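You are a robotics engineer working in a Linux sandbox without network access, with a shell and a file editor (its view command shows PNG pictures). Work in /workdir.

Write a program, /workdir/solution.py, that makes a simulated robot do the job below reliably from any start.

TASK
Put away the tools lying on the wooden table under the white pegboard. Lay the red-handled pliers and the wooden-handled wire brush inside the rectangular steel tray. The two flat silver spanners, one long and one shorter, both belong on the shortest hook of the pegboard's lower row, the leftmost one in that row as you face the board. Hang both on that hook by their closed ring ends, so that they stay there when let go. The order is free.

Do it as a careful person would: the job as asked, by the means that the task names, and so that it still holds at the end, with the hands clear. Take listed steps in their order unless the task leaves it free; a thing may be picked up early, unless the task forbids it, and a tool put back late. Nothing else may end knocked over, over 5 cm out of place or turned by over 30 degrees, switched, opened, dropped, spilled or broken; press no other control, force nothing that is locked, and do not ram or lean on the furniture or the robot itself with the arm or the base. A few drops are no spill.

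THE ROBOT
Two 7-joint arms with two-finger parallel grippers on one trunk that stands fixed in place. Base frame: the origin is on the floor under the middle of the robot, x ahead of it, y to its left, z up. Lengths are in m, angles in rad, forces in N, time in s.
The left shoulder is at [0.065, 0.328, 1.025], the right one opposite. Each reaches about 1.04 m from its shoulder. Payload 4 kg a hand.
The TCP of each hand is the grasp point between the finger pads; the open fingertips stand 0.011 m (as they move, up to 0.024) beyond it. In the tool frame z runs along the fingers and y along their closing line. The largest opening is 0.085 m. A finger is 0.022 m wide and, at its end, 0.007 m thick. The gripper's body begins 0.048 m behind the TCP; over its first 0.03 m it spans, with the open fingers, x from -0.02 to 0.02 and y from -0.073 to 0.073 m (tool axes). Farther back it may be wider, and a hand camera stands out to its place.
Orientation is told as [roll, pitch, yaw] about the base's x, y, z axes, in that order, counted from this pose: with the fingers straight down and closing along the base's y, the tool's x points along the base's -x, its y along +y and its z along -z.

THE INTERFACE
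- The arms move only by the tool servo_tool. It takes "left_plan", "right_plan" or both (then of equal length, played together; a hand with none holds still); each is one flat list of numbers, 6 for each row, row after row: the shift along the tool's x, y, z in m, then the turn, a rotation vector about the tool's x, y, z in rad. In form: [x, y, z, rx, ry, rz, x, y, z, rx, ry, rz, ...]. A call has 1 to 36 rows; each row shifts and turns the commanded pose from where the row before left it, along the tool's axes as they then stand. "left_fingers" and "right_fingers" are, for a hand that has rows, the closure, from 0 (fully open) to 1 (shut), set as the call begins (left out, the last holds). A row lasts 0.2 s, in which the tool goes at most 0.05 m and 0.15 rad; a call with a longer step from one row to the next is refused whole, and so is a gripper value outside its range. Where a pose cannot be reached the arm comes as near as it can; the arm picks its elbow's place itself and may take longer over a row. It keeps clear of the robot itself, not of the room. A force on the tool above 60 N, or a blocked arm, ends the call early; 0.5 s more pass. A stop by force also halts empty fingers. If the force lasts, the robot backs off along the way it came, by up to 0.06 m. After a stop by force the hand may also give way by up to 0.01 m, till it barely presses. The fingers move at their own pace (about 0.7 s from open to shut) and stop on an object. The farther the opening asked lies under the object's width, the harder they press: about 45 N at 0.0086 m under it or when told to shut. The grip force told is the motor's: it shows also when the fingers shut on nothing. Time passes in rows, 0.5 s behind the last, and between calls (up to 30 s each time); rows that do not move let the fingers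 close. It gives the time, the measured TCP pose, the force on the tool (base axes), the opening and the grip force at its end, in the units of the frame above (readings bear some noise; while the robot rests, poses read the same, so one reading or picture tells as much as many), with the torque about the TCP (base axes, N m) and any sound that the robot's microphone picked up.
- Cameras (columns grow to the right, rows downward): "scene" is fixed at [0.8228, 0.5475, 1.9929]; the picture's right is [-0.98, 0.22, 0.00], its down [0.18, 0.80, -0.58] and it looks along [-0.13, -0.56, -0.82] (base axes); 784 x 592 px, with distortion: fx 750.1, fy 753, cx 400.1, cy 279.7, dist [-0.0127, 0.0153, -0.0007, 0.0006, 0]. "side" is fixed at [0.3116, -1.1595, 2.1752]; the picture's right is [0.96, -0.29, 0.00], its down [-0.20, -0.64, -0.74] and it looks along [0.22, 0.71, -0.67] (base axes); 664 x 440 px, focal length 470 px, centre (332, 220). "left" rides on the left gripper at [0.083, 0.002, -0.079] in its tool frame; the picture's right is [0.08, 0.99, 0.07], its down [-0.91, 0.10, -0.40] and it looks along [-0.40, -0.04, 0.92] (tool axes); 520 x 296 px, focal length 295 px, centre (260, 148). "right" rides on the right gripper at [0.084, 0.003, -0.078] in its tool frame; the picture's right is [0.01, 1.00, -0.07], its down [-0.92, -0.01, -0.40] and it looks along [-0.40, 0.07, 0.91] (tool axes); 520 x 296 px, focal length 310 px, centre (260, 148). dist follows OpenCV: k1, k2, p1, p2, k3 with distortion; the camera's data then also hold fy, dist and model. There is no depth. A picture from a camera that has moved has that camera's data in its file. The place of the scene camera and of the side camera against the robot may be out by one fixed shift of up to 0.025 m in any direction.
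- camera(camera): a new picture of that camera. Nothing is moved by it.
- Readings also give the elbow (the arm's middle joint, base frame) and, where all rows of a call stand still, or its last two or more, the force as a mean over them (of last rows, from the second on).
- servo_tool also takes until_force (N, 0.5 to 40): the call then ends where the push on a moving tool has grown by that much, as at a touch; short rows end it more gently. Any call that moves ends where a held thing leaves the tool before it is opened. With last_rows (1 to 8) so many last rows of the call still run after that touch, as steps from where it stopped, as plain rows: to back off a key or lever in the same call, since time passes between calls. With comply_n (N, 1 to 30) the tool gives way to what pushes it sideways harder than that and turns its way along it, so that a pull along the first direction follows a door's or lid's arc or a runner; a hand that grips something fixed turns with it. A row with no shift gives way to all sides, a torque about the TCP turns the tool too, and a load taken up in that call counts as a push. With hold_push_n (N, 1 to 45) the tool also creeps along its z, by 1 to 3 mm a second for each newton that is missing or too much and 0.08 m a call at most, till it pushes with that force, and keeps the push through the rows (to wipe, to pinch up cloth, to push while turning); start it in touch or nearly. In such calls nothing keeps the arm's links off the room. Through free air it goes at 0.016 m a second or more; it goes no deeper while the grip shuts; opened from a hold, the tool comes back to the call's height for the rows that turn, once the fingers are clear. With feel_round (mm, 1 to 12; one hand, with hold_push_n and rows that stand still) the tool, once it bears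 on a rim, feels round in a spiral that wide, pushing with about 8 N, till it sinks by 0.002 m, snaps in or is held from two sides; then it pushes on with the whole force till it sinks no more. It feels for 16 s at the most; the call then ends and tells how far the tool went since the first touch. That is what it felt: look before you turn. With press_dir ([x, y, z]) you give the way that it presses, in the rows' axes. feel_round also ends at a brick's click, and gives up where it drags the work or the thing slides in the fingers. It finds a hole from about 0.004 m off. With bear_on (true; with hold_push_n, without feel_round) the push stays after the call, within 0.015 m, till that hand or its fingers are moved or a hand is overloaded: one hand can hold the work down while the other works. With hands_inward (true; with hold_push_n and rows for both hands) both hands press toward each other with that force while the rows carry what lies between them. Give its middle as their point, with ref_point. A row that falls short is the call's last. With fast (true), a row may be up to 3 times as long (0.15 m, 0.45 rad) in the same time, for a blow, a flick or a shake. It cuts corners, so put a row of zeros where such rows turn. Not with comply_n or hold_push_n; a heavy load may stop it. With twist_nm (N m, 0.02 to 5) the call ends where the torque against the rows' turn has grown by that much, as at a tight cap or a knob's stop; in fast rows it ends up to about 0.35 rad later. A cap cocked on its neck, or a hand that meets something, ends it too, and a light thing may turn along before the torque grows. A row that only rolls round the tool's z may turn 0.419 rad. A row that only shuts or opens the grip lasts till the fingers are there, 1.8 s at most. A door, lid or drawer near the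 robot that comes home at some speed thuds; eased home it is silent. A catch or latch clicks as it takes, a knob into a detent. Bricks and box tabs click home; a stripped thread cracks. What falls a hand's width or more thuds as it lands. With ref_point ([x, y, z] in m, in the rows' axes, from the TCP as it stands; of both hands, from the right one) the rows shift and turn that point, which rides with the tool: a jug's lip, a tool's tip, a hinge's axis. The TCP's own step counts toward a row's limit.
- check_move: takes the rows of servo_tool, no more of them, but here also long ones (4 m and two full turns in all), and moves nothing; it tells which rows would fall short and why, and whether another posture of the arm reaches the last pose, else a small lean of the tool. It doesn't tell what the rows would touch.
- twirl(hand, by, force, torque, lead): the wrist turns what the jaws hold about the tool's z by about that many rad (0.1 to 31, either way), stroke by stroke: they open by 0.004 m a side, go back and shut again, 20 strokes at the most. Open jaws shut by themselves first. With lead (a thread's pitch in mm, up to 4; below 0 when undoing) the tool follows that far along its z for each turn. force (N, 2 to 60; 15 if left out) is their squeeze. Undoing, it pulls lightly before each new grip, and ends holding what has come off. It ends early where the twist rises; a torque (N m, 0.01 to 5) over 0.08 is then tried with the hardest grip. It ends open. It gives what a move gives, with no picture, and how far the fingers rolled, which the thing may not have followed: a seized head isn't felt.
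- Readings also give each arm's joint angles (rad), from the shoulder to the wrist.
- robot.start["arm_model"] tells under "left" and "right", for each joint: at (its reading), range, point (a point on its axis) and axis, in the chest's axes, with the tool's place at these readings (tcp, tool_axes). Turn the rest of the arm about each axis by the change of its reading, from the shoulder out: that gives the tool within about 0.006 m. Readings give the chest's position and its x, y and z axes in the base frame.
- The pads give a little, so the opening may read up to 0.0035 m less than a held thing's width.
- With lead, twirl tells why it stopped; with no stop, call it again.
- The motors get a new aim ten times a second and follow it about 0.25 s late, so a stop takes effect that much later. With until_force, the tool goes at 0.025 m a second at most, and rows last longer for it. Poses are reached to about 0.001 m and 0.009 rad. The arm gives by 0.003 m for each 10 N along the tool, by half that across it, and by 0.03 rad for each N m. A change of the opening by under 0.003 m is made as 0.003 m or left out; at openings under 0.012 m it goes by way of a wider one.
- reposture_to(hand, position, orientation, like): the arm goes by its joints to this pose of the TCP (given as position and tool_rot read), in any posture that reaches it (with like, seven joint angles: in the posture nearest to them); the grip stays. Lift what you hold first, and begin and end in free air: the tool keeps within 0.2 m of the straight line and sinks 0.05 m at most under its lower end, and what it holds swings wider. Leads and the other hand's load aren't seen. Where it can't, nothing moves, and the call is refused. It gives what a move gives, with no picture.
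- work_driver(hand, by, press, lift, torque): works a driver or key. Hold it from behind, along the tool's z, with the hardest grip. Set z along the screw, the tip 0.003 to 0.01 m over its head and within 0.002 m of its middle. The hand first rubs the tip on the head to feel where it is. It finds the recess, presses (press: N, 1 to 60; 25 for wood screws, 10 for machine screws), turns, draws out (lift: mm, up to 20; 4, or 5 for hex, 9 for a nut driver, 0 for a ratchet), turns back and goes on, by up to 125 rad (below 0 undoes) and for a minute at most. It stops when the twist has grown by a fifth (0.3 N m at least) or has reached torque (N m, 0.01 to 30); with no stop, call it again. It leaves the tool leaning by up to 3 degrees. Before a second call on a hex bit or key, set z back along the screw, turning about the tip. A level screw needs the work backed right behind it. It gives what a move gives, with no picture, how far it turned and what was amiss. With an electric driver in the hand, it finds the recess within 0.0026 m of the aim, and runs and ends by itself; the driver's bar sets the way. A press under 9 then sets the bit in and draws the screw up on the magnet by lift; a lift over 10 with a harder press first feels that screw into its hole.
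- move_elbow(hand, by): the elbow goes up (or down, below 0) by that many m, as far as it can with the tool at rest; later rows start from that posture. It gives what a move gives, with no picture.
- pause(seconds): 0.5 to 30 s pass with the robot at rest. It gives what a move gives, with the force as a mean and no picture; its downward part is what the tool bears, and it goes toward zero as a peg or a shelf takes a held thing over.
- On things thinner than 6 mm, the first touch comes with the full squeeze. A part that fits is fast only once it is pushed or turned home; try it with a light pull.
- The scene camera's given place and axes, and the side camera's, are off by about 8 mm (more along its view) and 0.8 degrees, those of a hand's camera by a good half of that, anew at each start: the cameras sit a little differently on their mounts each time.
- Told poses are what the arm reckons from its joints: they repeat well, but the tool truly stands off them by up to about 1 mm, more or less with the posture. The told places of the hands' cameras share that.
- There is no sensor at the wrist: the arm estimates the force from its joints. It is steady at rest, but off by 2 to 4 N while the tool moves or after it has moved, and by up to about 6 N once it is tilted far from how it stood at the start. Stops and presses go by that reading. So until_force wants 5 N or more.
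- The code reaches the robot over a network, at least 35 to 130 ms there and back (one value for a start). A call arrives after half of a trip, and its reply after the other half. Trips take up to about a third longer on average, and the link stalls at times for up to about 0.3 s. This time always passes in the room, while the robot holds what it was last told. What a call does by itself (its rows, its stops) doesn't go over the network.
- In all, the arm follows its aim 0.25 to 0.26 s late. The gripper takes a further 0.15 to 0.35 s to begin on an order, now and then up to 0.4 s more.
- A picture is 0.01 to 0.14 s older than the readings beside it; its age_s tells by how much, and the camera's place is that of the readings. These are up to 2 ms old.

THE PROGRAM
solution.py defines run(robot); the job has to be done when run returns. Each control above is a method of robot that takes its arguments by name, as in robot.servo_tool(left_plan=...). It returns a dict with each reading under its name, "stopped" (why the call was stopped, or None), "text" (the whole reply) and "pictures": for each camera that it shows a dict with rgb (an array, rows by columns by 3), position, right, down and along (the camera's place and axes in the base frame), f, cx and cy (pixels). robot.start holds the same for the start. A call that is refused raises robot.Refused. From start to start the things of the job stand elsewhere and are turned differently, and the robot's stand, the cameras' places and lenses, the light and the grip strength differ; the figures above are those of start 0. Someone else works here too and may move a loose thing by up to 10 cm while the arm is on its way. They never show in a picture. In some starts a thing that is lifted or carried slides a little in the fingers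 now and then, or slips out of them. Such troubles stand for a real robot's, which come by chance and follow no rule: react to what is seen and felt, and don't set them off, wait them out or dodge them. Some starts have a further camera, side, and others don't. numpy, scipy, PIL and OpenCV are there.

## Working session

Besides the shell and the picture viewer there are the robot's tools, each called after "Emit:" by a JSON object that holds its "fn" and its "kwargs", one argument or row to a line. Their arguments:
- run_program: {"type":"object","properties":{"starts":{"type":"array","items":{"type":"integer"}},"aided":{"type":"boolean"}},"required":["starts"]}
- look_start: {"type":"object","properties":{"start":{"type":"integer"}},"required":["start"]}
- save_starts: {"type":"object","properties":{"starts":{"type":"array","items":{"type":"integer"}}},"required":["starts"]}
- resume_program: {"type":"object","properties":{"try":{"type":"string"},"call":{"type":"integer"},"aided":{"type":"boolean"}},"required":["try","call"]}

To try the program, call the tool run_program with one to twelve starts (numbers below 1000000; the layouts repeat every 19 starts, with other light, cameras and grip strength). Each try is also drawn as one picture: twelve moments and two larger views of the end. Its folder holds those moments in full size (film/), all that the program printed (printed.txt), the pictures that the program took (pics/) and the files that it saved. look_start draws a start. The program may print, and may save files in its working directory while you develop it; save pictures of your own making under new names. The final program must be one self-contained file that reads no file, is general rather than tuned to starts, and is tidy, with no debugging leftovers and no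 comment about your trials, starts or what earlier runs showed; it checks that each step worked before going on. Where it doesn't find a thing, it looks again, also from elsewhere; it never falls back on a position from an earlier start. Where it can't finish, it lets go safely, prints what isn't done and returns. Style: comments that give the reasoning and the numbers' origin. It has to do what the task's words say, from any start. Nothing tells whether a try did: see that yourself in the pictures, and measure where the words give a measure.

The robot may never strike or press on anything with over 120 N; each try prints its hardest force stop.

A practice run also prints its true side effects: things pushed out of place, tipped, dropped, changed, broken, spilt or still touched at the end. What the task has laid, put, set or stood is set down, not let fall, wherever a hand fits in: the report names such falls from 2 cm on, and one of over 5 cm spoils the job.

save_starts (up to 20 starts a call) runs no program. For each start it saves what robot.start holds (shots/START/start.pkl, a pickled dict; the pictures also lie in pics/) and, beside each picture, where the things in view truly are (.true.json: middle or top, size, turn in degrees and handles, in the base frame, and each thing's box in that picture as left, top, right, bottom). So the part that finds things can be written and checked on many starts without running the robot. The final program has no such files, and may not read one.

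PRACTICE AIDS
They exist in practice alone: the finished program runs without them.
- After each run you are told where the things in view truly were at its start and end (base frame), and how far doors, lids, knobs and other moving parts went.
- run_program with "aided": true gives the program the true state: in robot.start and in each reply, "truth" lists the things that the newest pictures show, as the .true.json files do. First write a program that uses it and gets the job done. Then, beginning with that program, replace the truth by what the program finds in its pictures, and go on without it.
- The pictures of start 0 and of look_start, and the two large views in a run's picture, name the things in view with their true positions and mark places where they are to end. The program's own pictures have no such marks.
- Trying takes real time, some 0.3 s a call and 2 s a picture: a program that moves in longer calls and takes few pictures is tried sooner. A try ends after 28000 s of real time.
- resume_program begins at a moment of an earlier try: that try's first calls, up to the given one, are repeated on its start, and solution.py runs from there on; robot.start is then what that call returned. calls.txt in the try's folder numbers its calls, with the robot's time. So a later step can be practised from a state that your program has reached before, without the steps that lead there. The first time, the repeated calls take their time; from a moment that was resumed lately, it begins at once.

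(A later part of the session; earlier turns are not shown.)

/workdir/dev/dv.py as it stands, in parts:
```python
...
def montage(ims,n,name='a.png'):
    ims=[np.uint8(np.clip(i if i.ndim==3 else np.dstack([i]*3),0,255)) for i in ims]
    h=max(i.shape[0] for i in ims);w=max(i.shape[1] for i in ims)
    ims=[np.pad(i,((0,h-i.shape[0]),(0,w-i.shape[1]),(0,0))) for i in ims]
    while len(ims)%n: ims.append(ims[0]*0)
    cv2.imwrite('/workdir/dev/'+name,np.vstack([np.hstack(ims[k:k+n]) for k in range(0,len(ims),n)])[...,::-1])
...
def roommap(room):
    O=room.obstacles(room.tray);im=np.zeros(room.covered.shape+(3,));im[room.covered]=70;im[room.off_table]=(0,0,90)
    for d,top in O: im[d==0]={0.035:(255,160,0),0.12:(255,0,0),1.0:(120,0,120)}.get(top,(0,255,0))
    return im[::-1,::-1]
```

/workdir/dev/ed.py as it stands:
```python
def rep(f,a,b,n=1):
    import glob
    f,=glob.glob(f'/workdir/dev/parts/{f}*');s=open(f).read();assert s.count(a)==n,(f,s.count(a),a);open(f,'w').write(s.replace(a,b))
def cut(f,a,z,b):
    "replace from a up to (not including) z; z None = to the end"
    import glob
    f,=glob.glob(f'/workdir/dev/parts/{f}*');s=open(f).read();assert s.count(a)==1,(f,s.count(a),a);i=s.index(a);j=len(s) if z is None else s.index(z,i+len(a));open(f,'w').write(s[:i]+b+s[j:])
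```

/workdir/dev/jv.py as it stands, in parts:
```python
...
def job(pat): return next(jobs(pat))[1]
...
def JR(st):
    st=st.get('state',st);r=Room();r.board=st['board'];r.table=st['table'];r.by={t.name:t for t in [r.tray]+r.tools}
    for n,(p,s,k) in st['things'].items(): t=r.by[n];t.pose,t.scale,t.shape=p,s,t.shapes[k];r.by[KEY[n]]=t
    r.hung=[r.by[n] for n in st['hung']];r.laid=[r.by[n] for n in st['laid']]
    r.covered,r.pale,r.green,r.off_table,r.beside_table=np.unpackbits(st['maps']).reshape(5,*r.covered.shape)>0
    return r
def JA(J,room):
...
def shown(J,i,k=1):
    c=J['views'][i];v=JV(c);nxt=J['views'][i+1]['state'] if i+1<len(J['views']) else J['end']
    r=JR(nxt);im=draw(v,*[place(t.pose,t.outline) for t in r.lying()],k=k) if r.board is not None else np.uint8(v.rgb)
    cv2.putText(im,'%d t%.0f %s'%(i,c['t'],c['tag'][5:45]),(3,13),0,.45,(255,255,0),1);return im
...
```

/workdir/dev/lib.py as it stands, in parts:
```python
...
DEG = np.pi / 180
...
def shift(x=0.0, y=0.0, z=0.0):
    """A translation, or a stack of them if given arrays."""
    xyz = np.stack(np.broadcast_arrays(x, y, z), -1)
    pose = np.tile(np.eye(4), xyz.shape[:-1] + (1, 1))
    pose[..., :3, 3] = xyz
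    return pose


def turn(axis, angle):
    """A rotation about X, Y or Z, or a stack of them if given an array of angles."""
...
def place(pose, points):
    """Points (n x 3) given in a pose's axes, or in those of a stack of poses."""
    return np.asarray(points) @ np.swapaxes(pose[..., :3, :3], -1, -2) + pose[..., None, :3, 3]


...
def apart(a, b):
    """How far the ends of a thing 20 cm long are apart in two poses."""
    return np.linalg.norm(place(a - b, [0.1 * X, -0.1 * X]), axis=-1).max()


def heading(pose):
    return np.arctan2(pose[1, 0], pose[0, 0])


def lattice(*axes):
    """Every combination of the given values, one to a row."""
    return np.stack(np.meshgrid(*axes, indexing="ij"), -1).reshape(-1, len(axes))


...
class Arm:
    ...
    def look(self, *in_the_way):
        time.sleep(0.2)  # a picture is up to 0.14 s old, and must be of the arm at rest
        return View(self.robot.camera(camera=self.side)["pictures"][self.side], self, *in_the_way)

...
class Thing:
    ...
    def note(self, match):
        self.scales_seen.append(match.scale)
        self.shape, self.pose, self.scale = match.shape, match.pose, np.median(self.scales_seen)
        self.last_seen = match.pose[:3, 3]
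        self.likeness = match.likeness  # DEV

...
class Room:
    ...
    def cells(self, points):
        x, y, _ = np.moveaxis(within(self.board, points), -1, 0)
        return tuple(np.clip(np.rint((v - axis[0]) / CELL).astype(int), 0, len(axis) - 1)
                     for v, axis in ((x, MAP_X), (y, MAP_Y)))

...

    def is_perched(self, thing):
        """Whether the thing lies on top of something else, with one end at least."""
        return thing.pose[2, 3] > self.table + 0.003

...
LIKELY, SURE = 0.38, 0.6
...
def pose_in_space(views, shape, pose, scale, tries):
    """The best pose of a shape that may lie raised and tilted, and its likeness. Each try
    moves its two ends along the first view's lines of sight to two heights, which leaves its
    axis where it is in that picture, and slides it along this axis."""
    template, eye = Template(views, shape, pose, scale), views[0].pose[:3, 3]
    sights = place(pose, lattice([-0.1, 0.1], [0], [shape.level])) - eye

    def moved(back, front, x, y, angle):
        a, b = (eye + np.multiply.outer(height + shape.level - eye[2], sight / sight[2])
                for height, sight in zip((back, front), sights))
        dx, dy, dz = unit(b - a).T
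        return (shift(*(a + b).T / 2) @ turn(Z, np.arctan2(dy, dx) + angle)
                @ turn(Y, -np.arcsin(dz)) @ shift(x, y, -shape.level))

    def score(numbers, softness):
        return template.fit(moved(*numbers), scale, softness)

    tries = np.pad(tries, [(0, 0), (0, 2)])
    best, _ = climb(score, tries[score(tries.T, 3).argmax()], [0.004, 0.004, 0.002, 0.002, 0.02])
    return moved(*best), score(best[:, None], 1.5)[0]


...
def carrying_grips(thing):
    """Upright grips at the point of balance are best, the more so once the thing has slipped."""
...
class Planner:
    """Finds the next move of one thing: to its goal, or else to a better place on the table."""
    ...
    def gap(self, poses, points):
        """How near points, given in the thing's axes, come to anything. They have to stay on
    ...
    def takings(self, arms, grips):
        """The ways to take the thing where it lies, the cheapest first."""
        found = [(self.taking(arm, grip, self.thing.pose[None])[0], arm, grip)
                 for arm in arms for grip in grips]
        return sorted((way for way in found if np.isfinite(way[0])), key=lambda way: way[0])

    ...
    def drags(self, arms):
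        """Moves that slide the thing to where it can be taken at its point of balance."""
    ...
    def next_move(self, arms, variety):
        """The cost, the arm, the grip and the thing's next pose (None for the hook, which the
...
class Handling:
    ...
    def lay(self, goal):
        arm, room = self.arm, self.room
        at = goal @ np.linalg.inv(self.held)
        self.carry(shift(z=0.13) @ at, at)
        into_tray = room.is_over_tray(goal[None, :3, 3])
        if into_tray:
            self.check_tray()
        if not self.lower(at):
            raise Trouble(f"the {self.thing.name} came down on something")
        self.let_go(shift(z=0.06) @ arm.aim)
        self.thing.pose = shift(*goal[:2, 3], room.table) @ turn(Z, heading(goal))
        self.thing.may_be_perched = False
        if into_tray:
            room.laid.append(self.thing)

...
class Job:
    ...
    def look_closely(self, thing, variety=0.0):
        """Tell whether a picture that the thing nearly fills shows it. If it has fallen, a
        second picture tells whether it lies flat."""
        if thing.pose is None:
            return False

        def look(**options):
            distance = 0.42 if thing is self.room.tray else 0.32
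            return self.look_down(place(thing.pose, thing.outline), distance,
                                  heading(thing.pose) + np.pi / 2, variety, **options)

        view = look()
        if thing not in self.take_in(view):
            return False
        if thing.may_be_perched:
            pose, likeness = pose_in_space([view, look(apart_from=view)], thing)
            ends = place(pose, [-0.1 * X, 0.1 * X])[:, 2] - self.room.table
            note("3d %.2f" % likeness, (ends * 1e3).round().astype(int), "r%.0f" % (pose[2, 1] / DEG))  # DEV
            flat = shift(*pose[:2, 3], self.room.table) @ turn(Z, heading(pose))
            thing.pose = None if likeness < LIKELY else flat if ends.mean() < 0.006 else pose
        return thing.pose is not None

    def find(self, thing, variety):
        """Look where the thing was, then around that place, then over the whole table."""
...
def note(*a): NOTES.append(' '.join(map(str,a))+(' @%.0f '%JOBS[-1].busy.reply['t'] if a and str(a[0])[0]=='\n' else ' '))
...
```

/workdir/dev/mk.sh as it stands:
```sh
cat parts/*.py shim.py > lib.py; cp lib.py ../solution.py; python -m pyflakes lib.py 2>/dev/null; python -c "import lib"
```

```bash
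cd /workdir/dev; cat parts/10_geom.py parts/20_kin.py parts/25_view.py parts/40_board.py; cat shim.py stress.py ed.py
```

```text
import time
import warnings
from functools import cached_property

import cv2
import numpy as np
from scipy import ndimage
from scipy.optimize import least_squares, minimize
from scipy.spatial import cKDTree
from scipy.spatial.transform import Rotation

# --------------------------------------------------------------------------------------
# Geometry. A pose is a 4 x 4 matrix in the base frame; lengths are in m, angles in rad.
# --------------------------------------------------------------------------------------

X, Y, Z = np.eye(3)
DEG = np.pi / 180
CHANCE = np.random.default_rng(0)
FINGERS_DOWN = np.diag([-1.0, 1.0, -1.0])  # the pose from which tool_rot is counted


def unit(v):
    return v / np.linalg.norm(v, axis=-1, keepdims=True)


def shift(x=0.0, y=0.0, z=0.0):
    """A translation, or a stack of them if given arrays."""
    xyz = np.stack(np.broadcast_arrays(x, y, z), -1)
    pose = np.tile(np.eye(4), xyz.shape[:-1] + (1, 1))
    pose[..., :3, 3] = xyz
    return pose


def turn(axis, angle):
    """A rotation about X, Y or Z, or a stack of them if given an array of angles."""
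    i, j = (np.argmax(axis) + 1) % 3, (np.argmax(axis) + 2) % 3
    pose = np.tile(np.eye(4), np.shape(angle) + (1, 1))
    pose[..., i, i] = pose[..., j, j] = np.cos(angle)
    pose[..., j, i] = np.sin(angle)
    pose[..., i, j] = -np.sin(angle)
    return pose


def pose_of(position, axes):
    pose = shift(*position)
    pose[:3, :3] = axes
    return pose


def nudge(v):
    """The pose of six numbers: a shift and a rotation vector."""
    return pose_of(v[:3], Rotation.from_rotvec(v[3:]).as_matrix())


def step_between(a, b):
    """The six numbers that lead from pose a to pose b, in a's axes."""
    d = np.linalg.inv(a) @ b
    return np.r_[d[:3, 3], Rotation.from_matrix(d[:3, :3]).as_rotvec()]


def straight(path, stride, twist):
    """A path with poses filled in, so that each step shifts and turns by so much at most."""
    poses = [path[0]]
    for a, b in zip(path, path[1:]):
        way = step_between(a, b)
        count = int(np.ceil(max(np.linalg.norm(way.reshape(2, 3), axis=1) / [stride, twist]) - 1e-4))
        poses += [a @ nudge(way * (k + 1) / count) for k in range(count)]
    return poses


def place(pose, points):
    """Points (n x 3) given in a pose's axes, or in those of a stack of poses."""
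    return np.asarray(points) @ np.swapaxes(pose[..., :3, :3], -1, -2) + pose[..., None, :3, 3]


def within(pose, points):
    """The inverse of place, for one pose and any array of points."""
    return (points - pose[:3, 3]) @ pose[:3, :3]


def apart(a, b):
    """How far the ends of a thing 20 cm long are apart in two poses."""
    return np.linalg.norm(place(a - b, [0.1 * X, -0.1 * X]), axis=-1).max()


def heading(pose):
    return np.arctan2(pose[1, 0], pose[0, 0])


def lattice(*axes):
    """Every combination of the given values, one to a row."""
    return np.stack(np.meshgrid(*axes, indexing="ij"), -1).reshape(-1, len(axes))


def gaze(target, distance, azimuth, elevation, roll=0.0):
    """The pose of a camera that looks at a point in a given direction, or a stack of them."""
    return (shift(*target) @ turn(Z, azimuth) @ turn(Y, np.pi / 2 - elevation)
            @ turn(Z, roll - np.pi / 2) @ shift(z=-distance))


# --------------------------------------------------------------------------------------
# Kinematics. The hook and the tray lie at the limit of reach, so postures are chosen here
# rather than left to the arm.
# --------------------------------------------------------------------------------------

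SWIVELS = np.arange(-80, 81, 20) * DEG  # of the elbow about the shoulder-wrist line; 0 is up


class Kinematics:
    """The arm as ball shoulder, hinge elbow and ball wrist. That neglects the links' side
    offsets of 6 mm, which is good enough to choose postures: the robot solves the exact
    pose itself."""

    def __init__(self, model, chest):
        # Turn all joints to zero: the arm then stands upright, with axes z y z y z y z.
        points = np.vstack([model["point"], model["tcp"]]) + chest
        axes = np.vstack([model["axis"], model["tool_axes"]])
        for i, angle in enumerate(model["at"]):
            back = Rotation.from_rotvec(-angle * unit(axes[i]))
            points[i:] = points[i] + back.apply(points[i:] - points[i])
            axes[i:] = back.apply(axes[i:])
        self.signs = np.sign([axes[i] @ (Y if i % 2 else Z) for i in range(7)])
        self.shoulder = np.r_[points[0, :2], points[1, 2]]
        self.upper, self.fore, self.hand = np.diff(points[[1, 3, 5, 7], 2])
        self.flange = pose_of([0, 0, self.hand], np.round(axes[7:].T))
        self.low, self.high = np.array(model["range"]).T

    def forward(self, joints):
        """Tool pose, elbow and wrist for a posture or a stack of postures."""
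        a = np.moveaxis(joints * self.signs, -1, 0)
        elbow = shift(*self.shoulder) @ turn(Z, a[0]) @ turn(Y, a[1]) @ shift(z=self.upper)
        wrist = elbow @ turn(Z, a[2]) @ turn(Y, a[3]) @ shift(z=self.fore)
        tool = wrist @ turn(Z, a[4]) @ turn(Y, a[5]) @ turn(Z, a[6]) @ self.flange
        return tool, elbow[..., :3, 3], wrist[..., :3, 3]

    def to_wrist(self, poses):
        return poses[..., :3, 3] - self.hand * poses[..., :3, 2] - self.shoulder

    def spare_reach(self, poses):
        return self.upper + self.fore - np.linalg.norm(self.to_wrist(poses), axis=-1)

    def inverse(self, poses):
        """Postures (... x choices x 7) for each swivel and both bends of the wrist."""
        wrist = self.to_wrist(poses)[..., None, :]
        span = np.linalg.norm(wrist, axis=-1, keepdims=True)
        out = wrist / span
        up = unit(Z - out * out[..., 2:])
        along = np.clip((self.upper**2 - self.fore**2 + span**2) / (2 * span), 0, self.upper)
        aside = np.cos(SWIVELS)[:, None] * up + np.sin(SWIVELS)[:, None] * np.cross(out, up)
        elbow = along * out + np.sqrt(self.upper**2 - along**2) * aside

        def angles(v):
            flat = np.hypot(v[..., 0], v[..., 1])
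            return np.arctan2(v[..., 1], v[..., 0]), np.arctan2(flat, v[..., 2])

        a1, a2 = angles(elbow)
        behind = (elbow * wrist)[..., :2].sum(-1) < 0  # lean back rather than turn round
        a1, a2 = a1 + np.pi * behind, np.where(behind, -a2, a2)
        undo = turn(Y, -a2) @ turn(Z, -a1)
        a3, a4 = angles((undo[..., :3, :3] @ (wrist - elbow)[..., None])[..., 0])
        rest = turn(Y, -a4) @ turn(Z, -a3) @ undo @ poses[..., None, :, :]
        rest = rest @ np.linalg.inv(self.flange)
        a5, a6 = angles(rest[..., :3, 2])
        a7, _ = angles((turn(Y, -a6) @ turn(Z, -a5) @ rest)[..., :3, 0])
        one = np.stack([a1, a2, a3, a4, a5, a6, a7], -1)
        other = np.stack([a1, a2, a3, a4, a5 + np.pi, -a6, a7 + np.pi], -1)
        return (np.concatenate([one, other], -2) * self.signs + np.pi) % (2 * np.pi) - np.pi

    def margins(self, joints):
        return np.minimum(joints - self.low, self.high - joints)

    def awkwardness(self, joints):
        """Joints should keep off their limits, and rolling ones near zero: that makes for
        short ways from one posture to the next."""
        cramped = (np.clip(1 - self.margins(joints) / 0.5, 0, None) ** 2).sum(-1)
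        return 3 * cramped + joints**2 @ [0.1, 0, 0.3, 0, 0.1, 0, 0.03]

    def follow(self, paths):
        """Postures (... x poses x choices x 7) along paths (... x poses x 4 x 4), and the
        cost of each choice: infinite where it can't follow."""
        joints = self.inverse(paths)
        cost = self.awkwardness(joints) + 0.5 * np.tile(SWIVELS, 2) ** 2
        cost[self.margins(joints).min(-1) < 0.1] = np.inf
        cost[self.spare_reach(paths) < 0.006] = np.inf
        jump = np.abs(np.diff(joints, axis=-3)).max(axis=(-3, -1), initial=0)
        return joints, np.where(jump < 2.5, cost.max(-2) + 0.5 * jump**2, np.inf)

    def drift(self, joints, path):
        """How awkward each of these postures gets along a path. Rows are played with the
        least motion of the joints, which near a straight wrist can roll the elbow under."""
        worst = self.awkwardness(joints)
        for pose in straight(path, 0.005, 0.02):
            tools = self.forward(joints[:, None] + 1e-6 * np.eye(8, 7))[0].reshape(-1, 8, 16)
            slopes, error = (tools[:, :7] - tools[:, 7:]) / 1e-6, pose.ravel() - tools[:, 7]
            damped = slopes @ slopes.swapaxes(1, 2) + 1e-4 * np.eye(7)
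            joints = joints + np.linalg.solve(damped, slopes @ error[..., None])[..., 0]
            worst = np.maximum(worst, self.awkwardness(joints))
        return worst

    def effort(self, paths):
        """The cost of the best choice for each of a stack of paths."""
        effort = np.full(len(paths), np.inf)
        near = np.flatnonzero(self.spare_reach(paths).min(-1) > 0)
        for batch in np.array_split(near, len(near) // 2000 + 1):
            effort[batch] = self.follow(paths[batch])[1].min(-1)
        return effort


# --------------------------------------------------------------------------------------
# Pictures. Only the hand cameras are used: the fixed ones are off by centimetres.
# --------------------------------------------------------------------------------------

STEEL, ORANGE, RED = range(3)  # the layers of View.colours


def blur(image, sigma):
    return cv2.GaussianBlur(np.float32(image), (0, 0), sigma)


def hues(rgb):
    """The logarithms of red / green and green / blue: the same in light and in shade."""
    return -np.diff(np.log(rgb + 4), axis=-1)


def edge_field(rgb):
    """For each pixel the cosine and sine of twice the direction of the edge through it,
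    times a strength that is 1 on the crest of any clear edge. Steel looks anything from
    black to white, so neither the sign nor the size of a step may count; steps in hue count
    more than steps in light."""
    slopes = np.gradient(blur(rgb, 0.6), axis=(0, 1)) / (blur(rgb, 6) + 12)
    greys = slopes.mean(3, keepdims=True)
    down, right = (grey + 3 * blur(slope - grey, 0.8) for slope, grey in zip(slopes, greys))
    crest = cv2.dilate((down**2 + right**2).mean(2), np.ones((5, 5)))
    field = np.dstack([(down**2 - right**2).mean(2), -2 * (down * right).mean(2)])
    return field / (crest[..., None] + 0.04**2)  # grain of wood and picture stay under that


def doubled(directions):
    """The cosine and sine of twice the angle of each 2-D direction."""
    x, y = np.moveaxis(directions, -1, 0)
    return np.stack([x * x - y * y, 2 * x * y], -1) / (x * x + y * y + 1e-18)[..., None]


def told_pose(picture):
    """The camera's pose: x to the picture's right, y down and z along the view."""
    axes = np.column_stack([picture["right"], picture["down"], picture["along"]])
    return pose_of(picture["position"], Rotation.from_matrix(axes).as_matrix())


def meet(eyes, rays, plane):
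    """Where rays meet the plane x = 0 of a pose: that point's y and z, and the rays' lengths."""
    eyes, rays = within(plane, eyes), rays @ plane[:3, :3]
    lengths = -eyes[..., 0] / rays[..., 0]
    return (eyes + rays * lengths[..., None])[..., 1:], lengths


class View:
    def __init__(self, picture, arm, *in_the_way):
        self.arm, self.tool, self.opening = arm, arm.pose, arm.read("width")
        self.in_the_way = in_the_way  # points, in the tool's axes, of what else hides the scene
        self.pose = told_pose(picture) @ arm.mount_error
        self.rgb = np.float32(picture["rgb"])
        self.focal = picture["f"]
        self.centre = np.array([picture["cx"], picture["cy"]]) - 0.5  # as an index of pixels
        self.edges = {}

    def project(self, points):
        local = within(self.pose, points)
        return self.focal * local[..., :2] / np.maximum(local[..., 2:], 0.005) + self.centre

    def sample(self, image, points):
        """The image's values where points (n x 3 or m x n x 3) are seen; zero outside it."""
        where = np.float32(self.project(points).clip(-9, 9999)).reshape(-1, points.shape[-2], 2)
        values = cv2.remap(np.float32(image), where, None, cv2.INTER_LINEAR)
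        return values.reshape(points.shape[:-1] + image.shape[2:])

    def on_edges(self, points, directions, softness):
        """How well lines lie on the picture's edges, when these are spread by so many pixels."""
        if softness not in self.edges:
            # Spreading lowers a crest (itself about 1 px wide); the factor makes up for that.
            field = blur(edge_field(self.rgb) * self.clear[..., None], softness)
            self.edges[softness] = field * np.hypot(1, softness) ** 0.75
        expected = doubled(self.project(points + 0.001 * directions) - self.project(points))
        return (self.sample(self.edges[softness], points) * expected).sum(-1)

    @cached_property
    def hue(self):
        return hues(blur(self.rgb, 1)) - self.arm.white

    @cached_property
    def colours(self):
        """How well each pixel fits each material. Against the white board the hues measure:
        steel (0, 0), table about (0.2, 0.2), red (0.8, 0.05). The brush has nearly the
        table's hue, but half as much again of it."""
        steel = np.exp(-(self.hue**2).sum(2) / 0.14**2)
        red = np.clip((self.hue[..., 0] - self.hue[..., 1] - 0.2) / 0.2, 0, 1)
        warm = blur(self.rgb[..., 0], 1) * (1 - np.exp(-self.hue.sum(2))).clip(0)
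        table = np.maximum(cv2.medianBlur(np.uint8(warm), 151), np.median(np.r_[1, warm[steel < 0.3]]))
        orange = np.clip((warm / table - 1.05) / 0.25, 0, 1) * (1 - red)
        return np.dstack([steel, orange, red])

    @cached_property
    def clear(self):
        """1 where the gripper does not hide the scene."""
        mask = np.ones(self.rgb.shape[:2], np.float32)
        inner = self.opening / 2 - 0.002
        finger = np.vstack([lattice([-0.013, 0.013], [inner, inner + 0.014], [FINGERTIP]),
                            lattice([-0.016, 0.016], [inner, inner + 0.034], [-0.03])])
        link = np.vstack([finger[4:], lattice([-0.022, 0.022], [0, 0.078], [-0.06])])
        for part in (finger, link, finger * [1, -1, 1], link * [1, -1, 1], *self.in_the_way):
            corners = np.int32(self.project(place(self.tool, part)))
            cv2.fillConvexPoly(mask, cv2.convexHull(corners), 0)
        return mask

    @cached_property
    def holes(self):
        """Rays, in the camera's axes, to small dark spots on an even, light ground."""
        grey = blur(self.rgb.mean(2), 0.8) + 1
        disc = cv2.getStructuringElement(cv2.MORPH_ELLIPSE, (25, 25))
        dark = 1 - grey / cv2.morphologyEx(grey, cv2.MORPH_CLOSE, disc)
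        labels, _ = ndimage.label(dark > 0.15)
        spots = []
        for label, (rows, columns) in enumerate(ndimage.find_objects(labels), 1):
            top, left = rows.start - 2, columns.start - 2
            box = np.s_[top:rows.stop + 2, left:columns.stop + 2]
            tall, wide = rows.stop - rows.start, columns.stop - columns.start
            spot, patch = labels[box] == label, grey[box]
            if spot.shape != (tall + 4, wide + 4) or max(tall, wide) > 2.5 * min(tall, wide):
                continue
            rim = np.r_[patch[0], patch[-1], patch[:, 0], patch[:, -1]]
            if (max(4, 0.55 * tall * wide) <= spot.sum() < 500 and dark[box][spot].max() > 0.22
                    and rim.min() > 0.75 * rim.max() and rim.mean() > 0.5 * np.percentile(grey[::8, ::8], 90)):
                row, column = ndimage.center_of_mass((dark[box] - 0.15) * spot)
                spots.append([left + column, top + row])
        flat = (np.reshape(spots, (-1, 2)) - self.centre) / self.focal
        return np.column_stack([flat, np.ones(len(flat))])

    def holes_on(self, plane):
        return meet(self.pose[:3, 3], self.holes @ self.pose[:3, :3].T, plane)[0]


# --------------------------------------------------------------------------------------
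# The pegboard. Its holes give its plane, and serve to calibrate the hand cameras.
# --------------------------------------------------------------------------------------

HOLE_PITCH = 0.024  # it only gives the first guess of the distance


def regular(spots, pitch=None):
    """How well each spot has three neighbours at one common distance, and that distance."""
    if len(spots) < 12:
        return np.zeros(len(spots)), 1.0
    gaps = cKDTree(spots).query(spots, 4)[0][:, 1:]
    pitch = pitch or np.median(gaps)
    return np.exp(-((gaps / pitch - 1) / 0.04) ** 2).mean(1), pitch


def guess_board(view):
    """The upright plane on which a view's spots form a square grid, and how many do.
    The pose's x points into the board, from the middle of the holes seen."""
    eye, ahead = view.pose[:3, 3], np.arctan2(view.pose[1, 2], view.pose[0, 2])
    planes = shift(*eye) @ turn(Z, ahead + np.arange(-60, 60, 0.5) * DEG) @ shift(1.0)
    plane = max(planes, key=lambda plane: regular(view.holes_on(plane))[0].sum())
    weights, pitch = regular(view.holes_on(plane))
    plane = plane @ shift(HOLE_PITCH / pitch - 1)
    return weights.sum(), plane @ shift(0, *weights @ view.holes_on(plane) / (weights.sum() + 1e-9))


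def pair_holes(ours, theirs, leeway):
    """Pairs of indices of the same holes in two views, by a vote for the views' offset.
    The holes come in patches, so an offset by a whole pitch gets fewer votes."""
    offsets = ours[:, None] - theirs
    pairs = np.argwhere(np.abs(offsets).max(-1) < leeway)
    if len(pairs) < 15:
        return pairs[:0]
    offsets = offsets[pairs[:, 0], pairs[:, 1]]
    votes = cKDTree(offsets).query_ball_point(offsets, 0.006, return_length=True)
    return pairs[np.linalg.norm(offsets - offsets[votes.argmax()], axis=1) < 0.006]


def adjust(views, board, doubt):
    """Bundle adjustment: the error of the camera's mount and the board's plane with which
    all views agree on the holes. `doubt` is how far off the given plane may be, in m and in
    rad. The views' poses are corrected in place."""
    told = np.array([view.pose for view in views])
    rays = np.vstack([view.holes for view in views])
    owner = np.repeat(np.arange(len(views)), [len(view.holes) for view in views])
    # Expected errors: of the mount, of the guessed plane, and of the arm in each posture.
    spread = np.r_[0.004, 0.004, 0.01, [0.01] * 3, doubt, doubt, ([0.0004] * 3 + [0.001] * 3) * len(views)]

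    def unfold(x):
        x = x * spread
        poses = told @ nudge(x[:6]) @ [nudge(error) for error in x[8:].reshape(-1, 6)]
        plane = board @ shift(x[6]) @ turn(Z, x[7])
        turned = np.einsum("kij,kj->ki", poses[owner, :3, :3], rays)
        return poses, plane, *meet(poses[owner, :3, 3], turned, plane)

    def pairs_at(x, leeway):
        spots = unfold(x)[2]
        index = [np.flatnonzero(owner == k) for k in range(len(views))]
        return np.vstack([np.column_stack([a[pairs[:, 0]], b[pairs[:, 1]]])
                          for k, a in enumerate(index) for b in index[:k]
                          for pairs in [pair_holes(spots[a], spots[b], leeway)]]).T

    def misfit(x, a, b):
        _, _, spots, depths = unfold(x)
        pixels = (spots[a] - spots[b]) * views[0].focal / np.hypot(depths[a], depths[b])[:, None]
        return np.r_[np.arctan(pixels.ravel() / 1.5) * 3, x]  # false pairs count only so much

    x = np.zeros(len(spread))
    for leeway in (0.035, 0.012, 0.003):
        a, b = pairs_at(x, leeway)
        fit = least_squares(misfit, x, args=(a, b), max_nfev=12)
        x = fit.x
    if len(a) < 80 or np.median(np.abs(fit.fun[:2 * len(a)])) > 0.6:  # that is 0.3 px
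        raise Trouble("the views of the pegboard don't agree")
    poses, plane, spots, _ = unfold(x)
    for view, pose in zip(views, poses):
        view.pose = pose
    adjust.info = (len(a), np.median(np.abs(fit.fun[:2 * len(a)])) / 2, (x * spread)[:8] * 1e3, np.sqrt(np.diag(np.linalg.inv(fit.jac.T @ fit.jac)))[:8] * spread[:8] * 1e3)  # DEV
    return nudge(x[:6] * spread[:6]), plane, spots[np.unique(a)]




# DEV SHIM
import pickle,sys,traceback
LOG=[];MOVES=[];JOBS=[]
NOTES=[];_print=print
def note(*a): NOTES.append(' '.join(map(str,a))+(' @%.0f '%JOBS[-1].busy.reply['t'] if a and str(a[0])[0]=='\n' else ' '))
def _quiet(*a): NOTES.append('<'+' '.join(map(str,a)).replace('Trying again: ','')+'> ')
def _tags():
    f=sys._getframe(2);o=[]
    while f and f.f_code.co_name!='run':
        if f.f_code.co_name not in('look_from','look_down','<listcomp>','do','put_away','bring_to','survey','g','c','_pick2'): o.append(f.f_code.co_name)
        f=f.f_back
    return ' '.join(o)
def _state():
    r=JOBS[-1].room
    return dict(board=r.board,table=r.table,things={t.name:(t.pose,t.scale,t.shapes.index(t.shape)) for t in [r.tray]+r.tools},hung=[t.name for t in r.hung],laid=[t.name for t in r.laid],maps=np.packbits([r.covered,r.pale,r.green,r.off_table,r.beside_table]))
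_vi=View.__init__
def _view(s,picture,arm,*w):
    _vi(s,picture,arm,*w)
    if JOBS: LOG.append(dict(picture,tag=_tags(),cam=arm.side,tool=arm.pose,width=float(arm.read('width')),E=arm.mount_error,white=arm.white,way=w,t=arm.reply['t'],state=_state(),q=arm.read('joint angles')))
View.__init__=_view
_ji=Job.__init__
class _Spy:
    def __init__(s,r): s.r=r;s.start=r.start;s.Refused=r.Refused
    def __getattr__(s,n):
        def f(**k):
            try: o=getattr(s.r,n)(**k)
            except s.r.Refused as e:
                MOVES.append(dict(call=n,tag=_tags(),refused=str(e)));note('REFUSED');raise
            MOVES.append(dict({a:b for a,b in o.items() if a not in('pictures','text','truth')},call=n,tag=_tags(),args={a:b for a,b in k.items() if 'plan' not in a},side=k.get('hand') or k.get('camera') or ('left' if 'left_plan' in k else 'right')))
            if o.get('stopped') and 'until_force' not in k: note('STOP@%.0f'%o['t'],'' if 'held thing' in o['stopped'] else o['stopped'][:90])
            return o
        return f
def _job(s,robot): _ji(s,_Spy(robot));JOBS.append(s)
Job.__init__=_job
_run=run
def run(robot):
    globals()['print']=_quiet
    try: _run(robot)
    except Exception: _print(traceback.format_exc()[-700:])
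    finally: open('notes.txt','w').write(''.join(NOTES)+'\n');_print(sum(n[0]=='<' for n in NOTES)-1,NOTES[-1]);pickle.dump(dict(views=LOG,moves=MOVES,end=_state(),start={k:v for k,v in robot.start.items() if k!='pictures'}),open('job.pkl','wb'))
# STRESS (practice only): the fingers are opened on purpose somewhere along a carry
import collections
DROP=dict(rows=None,count=collections.Counter(),rng=None,on=False)
_pick=Handling.pick_up
def _pick2(s):
    _pick(s)
    r=DROP['rng']=DROP['rng'] or np.random.default_rng(int(abs(s.room.board[0,3])*1e7))
    DROP['rows']=None;DROP['name']=s.thing.name
    if DROP['count'][s.thing.name]<NDROP: DROP['rows']=int(r.uniform(4,50 if s.grip.purpose=='hang' else 24))
Handling.pick_up=_pick2
NDROP=2
_get=_Spy.__getattr__
def _get2(s,n):
    f=_get(s,n)
    if n=='camera':
        def c(**k):
            o=f(**k);MOVES[-1]['truth']=o.get('truth');return o
        return c
    if n!='servo_tool': return f
    def g(**k):
        h='left' if 'left_plan' in k else 'right';plan=k[h+'_plan'];rows=len(plan)//6
        if DROP['rows'] is None or not len(JOBS[-1].busy.load) or 'until_force' in k or h+'_fingers' in k: return f(**k)
        if rows<DROP['rows']: DROP['rows']-=rows;return f(**k)
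        o=f(**{h+'_plan':plan[:6*DROP['rows']]});DROP['rows']=None
        if o['stopped']: return o
        DROP['count'][DROP['name']]+=1;note('DROP h%.2f'%(o[h+'_position'][2]-JOBS[-1].room.table))
        s.r.servo_tool(**{h+'_plan':[0.]*12,h+'_fingers':1-(o[h+'_width']+.012)/.085})
        o=s.r.servo_tool(**{h+'_plan':[0.]*24,h+'_fingers':1.})
        if o[h+'_width']>.004:
            s.r.servo_tool(**{h+'_plan':[0.]*24,h+'_fingers':0.});o=s.r.servo_tool(**{h+'_plan':[0.]*24,h+'_fingers':1.})
        return dict(o,stopped='dev drop')
    return g
_Spy.__getattr__=_get2
def rep(f,a,b,n=1):
    import glob
    f,=glob.glob(f'/workdir/dev/parts/{f}*');s=open(f).read();assert s.count(a)==n,(f,s.count(a),a);open(f,'w').write(s.replace(a,b))
def cut(f,a,z,b):
    "replace from a up to (not including) z; z None = to the end"
    import glob
    f,=glob.glob(f'/workdir/dev/parts/{f}*');s=open(f).read();assert s.count(a)==1,(f,s.count(a),a);i=s.index(a);j=len(s) if z is None else s.index(z,i+len(a));open(f,'w').write(s[:i]+b+s[j:])
```

```bash
cd /workdir/dev; cat > p13.py <<'E'
from ed import *
cut('90','            pose, likeness = pose_in_space([view, look(apart_from=view)], thing)','        return thing.pose is not None\n\n    def find(','''            back, front = place(thing.pose, ENDS)[:, 2:] + np.arange(-0.04, 0.041, 0.004)
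            pose, likeness = pose_in_space([view, look(apart_from=view)], thing.shape, thing.pose,
                                           thing.scale, lattice(back, front, [0]))
            note("3d %.2f" % likeness, ((place(pose, ENDS)[:, 2] - self.room.table) * 1e3).round().astype(int))  # DEV
            # The outline of a rounded thing isn't at one level, so its height is known only so well.
            if pose[2, 3] - self.room.table < 0.2 * thing.shape.top + 0.004:
                pose = self.room.laid_flat(pose)
            thing.pose = pose if likeness > LIKELY else None
''')
rep('10','''def apart(a, b):
    """How far the ends of a thing 20 cm long are apart in two poses."""
    return np.linalg.norm(place(a - b, [0.1 * X, -0.1 * X]), axis=-1).max()''','''def apart(a, b):
    """How far the ends of a thing are apart in two poses."""
    return np.linalg.norm(place(a - b, ENDS), axis=-1).max()''')
rep('10','CHANCE =','ENDS = np.array([-0.1 * X, 0.1 * X])  # of a thing about as long as the tools\nCHANCE =')
rep('65','place(pose, lattice([-0.1, 0.1], [0], [shape.level])) - eye','place(pose, ENDS + shape.level * Z) - eye')
rep('60','''    def is_perched(self''','''    def laid_flat(self, pose):
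        return shift(*pose[:2, 3], self.table) @ turn(Z, heading(pose))

    def is_perched(self''')
rep('80','shift(*goal[:2, 3], room.table) @ turn(Z, heading(goal))','room.laid_flat(goal)')
E
python p13.py; sh mk.sh; cat jv.py t23.py; cat t49.py
```

```text
from dv import *
def jobs(*pats):
    for pat in pats:
        for f in sorted(glob.glob(f'/workdir/runs/{pat}/job.pkl')): yield f.split('/')[-2],pickle.load(open(f,'rb'))
def job(pat): return next(jobs(pat))[1]
def JV(c,way=True):
    a=FA();a.mount_error=c['E'];a.pose=c['tool'];a.width=c['width'];a.white=c['white'];return View(c,a,*(c['way'] if way else()))
def JR(st):
    st=st.get('state',st);r=Room();r.board=st['board'];r.table=st['table'];r.by={t.name:t for t in [r.tray]+r.tools}
    for n,(p,s,k) in st['things'].items(): t=r.by[n];t.pose,t.scale,t.shape=p,s,t.shapes[k];r.by[KEY[n]]=t
    r.hung=[r.by[n] for n in st['hung']];r.laid=[r.by[n] for n in st['laid']]
    r.covered,r.pale,r.green,r.off_table,r.beside_table=np.unpackbits(st['maps']).reshape(5,*r.covered.shape)>0
    return r
def JA(J,room):
    class R: pass
    r=R();r.start=dict(J['start']);r.start['pictures']={}
    for h in('left','right'):
        c=[c for c in J['views'] if c['cam']==h][-1];r.start['pictures'][h]=c
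    arms=[]
    for h in('left','right'):
        a=Arm(r,h,room);c=r.start['pictures'][h];a.mount=np.linalg.inv(c['tool'])@told_pose(c);a.mount_error=c['E'];arms.append(a)
    return sorted(arms,key=lambda a:np.linalg.norm(a.kin.shoulder-room.board[:3,3]))
def shown(J,i,k=1):
    c=J['views'][i];v=JV(c);nxt=J['views'][i+1]['state'] if i+1<len(J['views']) else J['end']
    r=JR(nxt);im=draw(v,*[place(t.pose,t.outline) for t in r.lying()],k=k) if r.board is not None else np.uint8(v.rgb)
    cv2.putText(im,'%d t%.0f %s'%(i,c['t'],c['tag'][5:45]),(3,13),0,.45,(255,255,0),1);return im
def moves(J,t0,t1):
    for k,m in enumerate(J['moves'],1):
        if 'refused' in m: print(k,m['call'],m['tag'],m['refused'][:150]);continue
        if m['call']!='camera' and t0<=m['t']<=t1:
            h=m['side'];print(k,m['t'],m['call'][:5],h[0],m['tag'][:34],np.round(m[h+'_position'],3).tolist(),'F',m[h+'_contact_force'],'w',m[h+'_width'],np.round(m[h+'_joint angles'],1).tolist(),(m['stopped'] or '')[:70],m.get('heard') or '')
if __name__=='__main__':
    J=job(sys.argv[1]);t0,t1=map(float,sys.argv[2:4]);w=sys.argv[4] if len(sys.argv)>4 else 'mv'
    if 'm' in w: moves(J,t0,t1)
    if 'v' in w:
        ims=[shown(J,i) for i,c in enumerate(J['views']) if t0<=c['t']<=t1][:12]
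        if ims: montage(ims,min(3,len(ims)))
from jv import *
# replay the plans of a run: python t23.py run [t0 t1]
J=job(sys.argv[1]);t0,t1=map(float,sys.argv[2:4]) if len(sys.argv)>2 else (0,1e9);ims=[];Vs=J['views']
for i,c in enumerate(Vs):
    if 'pick_up' in c['tag'] and 'pick_up' not in Vs[i-1]['tag'] and t0<c['t']<t1:
        room=JR(c);arms=JA(J,room);th=min(room.lying(room.tray),key=lambda t:np.linalg.norm((t.pose-c['tool'])[:2,3]))
        p=Planner(room,th);p.cost,a,g,goal=p.next_move(arms,0);im=roommap(room)[::-1,::-1].copy()
        o='%.0f %s %s%.0f(%.1f) here: hand%.0f eff%.1f'%(c['t'],th.name,a.side[0],np.arcsin(g.pose[2,0])/DEG,p.cost,p.gap(th.pose[None],g.taking)[0]*1e3,a.kin.effort(above((th.pose@g.pose)[None]))[0])
        im[room.cells(place(th.pose,g.taking))]=255
        if goal is not None:
            o+=' goal: tilt%.0f hand%.0f thing%.0f eff%.1f spare%.0f'%(np.arccos(min(1,goal[2,2]))/DEG,p.gap(goal[None],g.leaving)[0]*1e3,p.gap(goal[None],th.outline)[0]*1e3,a.kin.effort(above((goal@g.pose)[None]))[0],a.kin.spare_reach(goal@g.pose)*1e3)
            im[room.cells(place(goal,th.outline))]=(0,255,255);im[room.cells(place(goal,g.leaving))]=255
        print(o);ims.append(im[::-1,::-1])
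montage(ims[:9],3)
from jv import *
ims=[];D=[]
for s,I,P,yaw,pitch in (('028_start18',(62,64,65),[.611,.426,.819],-1,28),('028_start22',(64,66,71),[.705,.282,.829],4,33),('028_start24',(70,72,135),[.568,.535,.823],47,28),('028_start28',(47,50),[.718,.253,.834],51,28),('028_start33',(76,92,101),[.88,.228,.857],4,-10),('027_start18',(40,44),[.742,.345,.863],-28,0)):
    J=job(s)
    for i in I: D.append((s,i,J['views'][i],shift(*P)@turn(Z,yaw*DEG)@turn(Y,-pitch*DEG)@shift(z=-.007)))
pickle.dump(D,open('perchdata.pkl','wb'))
for s,i,c,T in D:
    v=JV(c);room=JR(c);th=room.by['long spanner'];m=Match([v],th.shape,T,1.0)
    a,b=v.project(place(m.pose,[-.1*X,.1*X]));u=unit(b-a);o=[]
    for h in (0.02,.06,.1):
        for k,p in enumerate(candidates(room,[v],th.shape,1.,h)):
            q=v.project(place(p,[-.1*X,.1*X]))-(a+b)/2;lat=np.abs(q@[u[1],-u[0]]).max()
            if lat<12: o.append('%.2f#%d:%.0f,%.0f'%(h,k,lat,q.mean(0)@u/np.linalg.norm(b-a)*200))
    print(s,i,'%.2f seen %.2f sc %.3f'%(m.likeness,m.seen,m.scale),*o)
    if i in(62,64,76): 
        x,y=np.int32((a+b)/2);x0=max(0,x-70)*2;ims+=[draw(v,place(m.pose,th.outline),k=2)[:480,x0:x0+280],cv2.resize(v.colours[...,0]*255,None,fx=2,fy=2)[:480,x0:x0+280]]
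montage(ims[2:],6)
```

```bash
cd /workdir/dev; cat > t50.py <<'E'
from jv import *
ims=[]
for s,t,n in (('028_start18',1252,'pliers'),('028_start24',1211,'pliers'),('028_start26',1112,'pliers'),('028_start26',1655,'short spanner'),('028_start30',1100,'long spanner')):
    J=job(s);Vs=J['views']
    c=next(c for c in Vs if c['t']>t+25 and c['state']['things'][n][0] is not None)
    room=JR(c);arms=JA(J,room);th=room.by[n];p=Planner(room,th);t0=time.process_time()
    tk=p.takings(arms,carrying_grips(th))
    cost,a,g,goal=p.next_move(arms,0)
    print(s,n,'t%.0f'%c['t'],'perched' if room.is_perched(th) else '','take %.0f'%(tk[0][0] if tk else np.inf),'move %.0f'%cost,g and (g.purpose,a.side,(g.pose[:2,3]*1e3).round(),'lean%.0f'%(np.arcsin(g.pose[2,0])/DEG),'gap%.0f'%(p.gap(th.pose[None],g.taking)[0]*1e3)),'%.1fs'%(time.process_time()-t0))
    print('   drags',[(round(m[0]) if np.isfinite(m[0]) else m[0],m[2].purpose[0]) for m in p.drags(arms)])
    im=roommap(room)[::-1,::-1].copy()
    if g:
        im[room.cells(place(th.pose,g.taking))]=255
        if goal is not None: im[room.cells(place(goal,th.outline))]=(0,255,255)
    r,k=room.cells(th.pose[:3,3]);im=np.pad(im,[(80,80),(80,80),(0,0)])[r:r+160,k:k+160]
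    ims.append(cv2.resize(im[::-1,::-1],None,fx=2,fy=2,interpolation=0))
montage(ims,5)
E
python t50.py
```

```text
028_start18 pliers t1309 perched take 48 move 48 ('lay', 'right', array([5., 0.]), 'lean0', 'gap-5') 1.5s
   drags [(21, 'd'), (22, 'd'), (23, 'd'), (23, 'd'), (23, 'd'), (25, 'd'), (25, 'd'), (25, 'd'), (24, 'd'), (26, 'd'), (26, 'd'), (30, 'd')]
028_start24 pliers t1241 perched take 47 move 49 ('lay', 'right', array([11., -0.]), 'lean33', 'gap-4') 1.1s
   drags [(25, 'd'), (26, 'd'), (27, 'd'), (124, 'd'), (39, 'd'), (127, 'd')]
028_start26 pliers t1148  take 56 move 21 ('drag', 'right', array([-49.,  25.]), 'lean0', 'gap28') 0.3s
   drags [(21, 'd'), (21, 'd'), (21, 'd'), (22, 'd'), (23, 'd'), (24, 'd'), (23, 'd'), (27, 'd'), (31, 'd'), (144, 'r'), (145, 'r'), (226, 'r')]
028_start26 short spanner t1689 perched take 1 move 9 ('lay', 'right', array([-10.,   0.]), 'lean33', 'gap56') 0.3s
   drags [(22, 'd'), (22, 'd'), (22, 'd'), (23, 'd'), (22, 'd'), (22, 'd'), (22, 'd'), (23, 'd'), (23, 'd'), (23, 'd'), (23, 'd'), (23, 'd')]
028_start30 long spanner t1134  take 53 move 21 ('drag', 'right', array([-106.,   -0.]), 'lean0', 'gap27') 0.9s
   drags [(21, 'd'), (22, 'd'), (22, 'd'), (22, 'd'), (22, 'd'), (23, 'd'), (23, 'd'), (23, 'd'), (23, 'd'), (23, 'd'), (23, 'd'), (38, 'd')]
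```

View /workdir/dev/a.png

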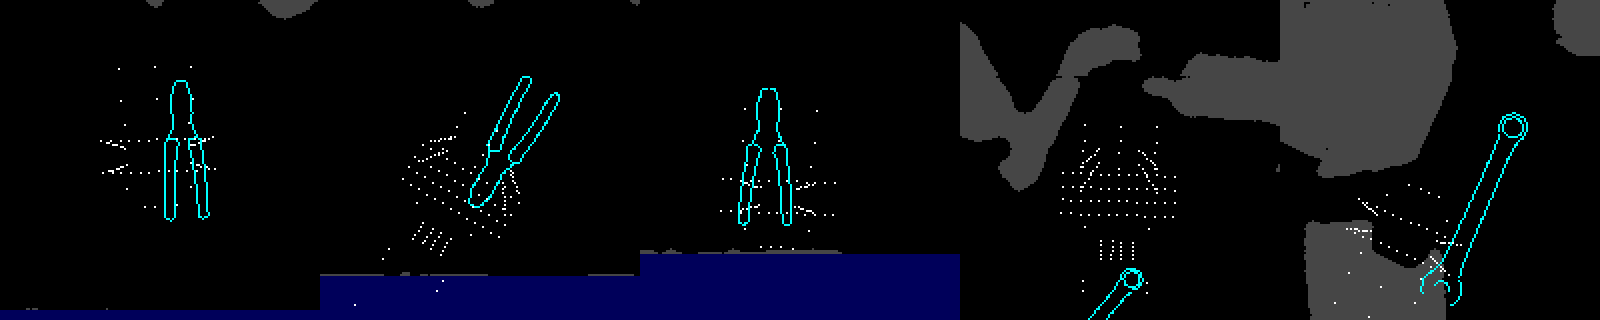

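```bash
cd /workdir/dev; cat > t51.py <<'E'
from jv import *
ims=[]
for s,t,n in (('028_start18',1252,'pliers'),('028_start24',1211,'pliers')):
    J=job(s);Vs=J['views']
    i,c=next((i,c) for i,c in enumerate(Vs) if c['t']>t+25 and c['state']['things'][n][0] is not None)
    room=JR(c);th=room.by[n];print(s,(place(th.pose,ENDS)[:,2]-room.table).round(4),room.table)
    m=[m for m in J['moves'] if m['call']=='camera'][i-1]
    print([ (x['name'][:10],x.get('middle'),x.get('size'),x.get('turn')) for x in m['truth'] if 'plier' in x['name'] or 'tray' in x['name']])
    ims+=[shown(J,i-2),shown(J,i-1)]
montage(ims,2)
E
python t51.py
```

```text
028_start18 [0.02 0.02] 0.7535333437994457
[('pliers', None, [0.173, 0.04, 0.016], None), ('sample tra', None, [0.3, 0.22, 0.045], None)]
028_start24 [0.02 0.02] 0.7575436129966133
[('pliers', None, [0.173, 0.04, 0.016], None), ('sample tra', None, [0.3, 0.22, 0.045], None)]
```

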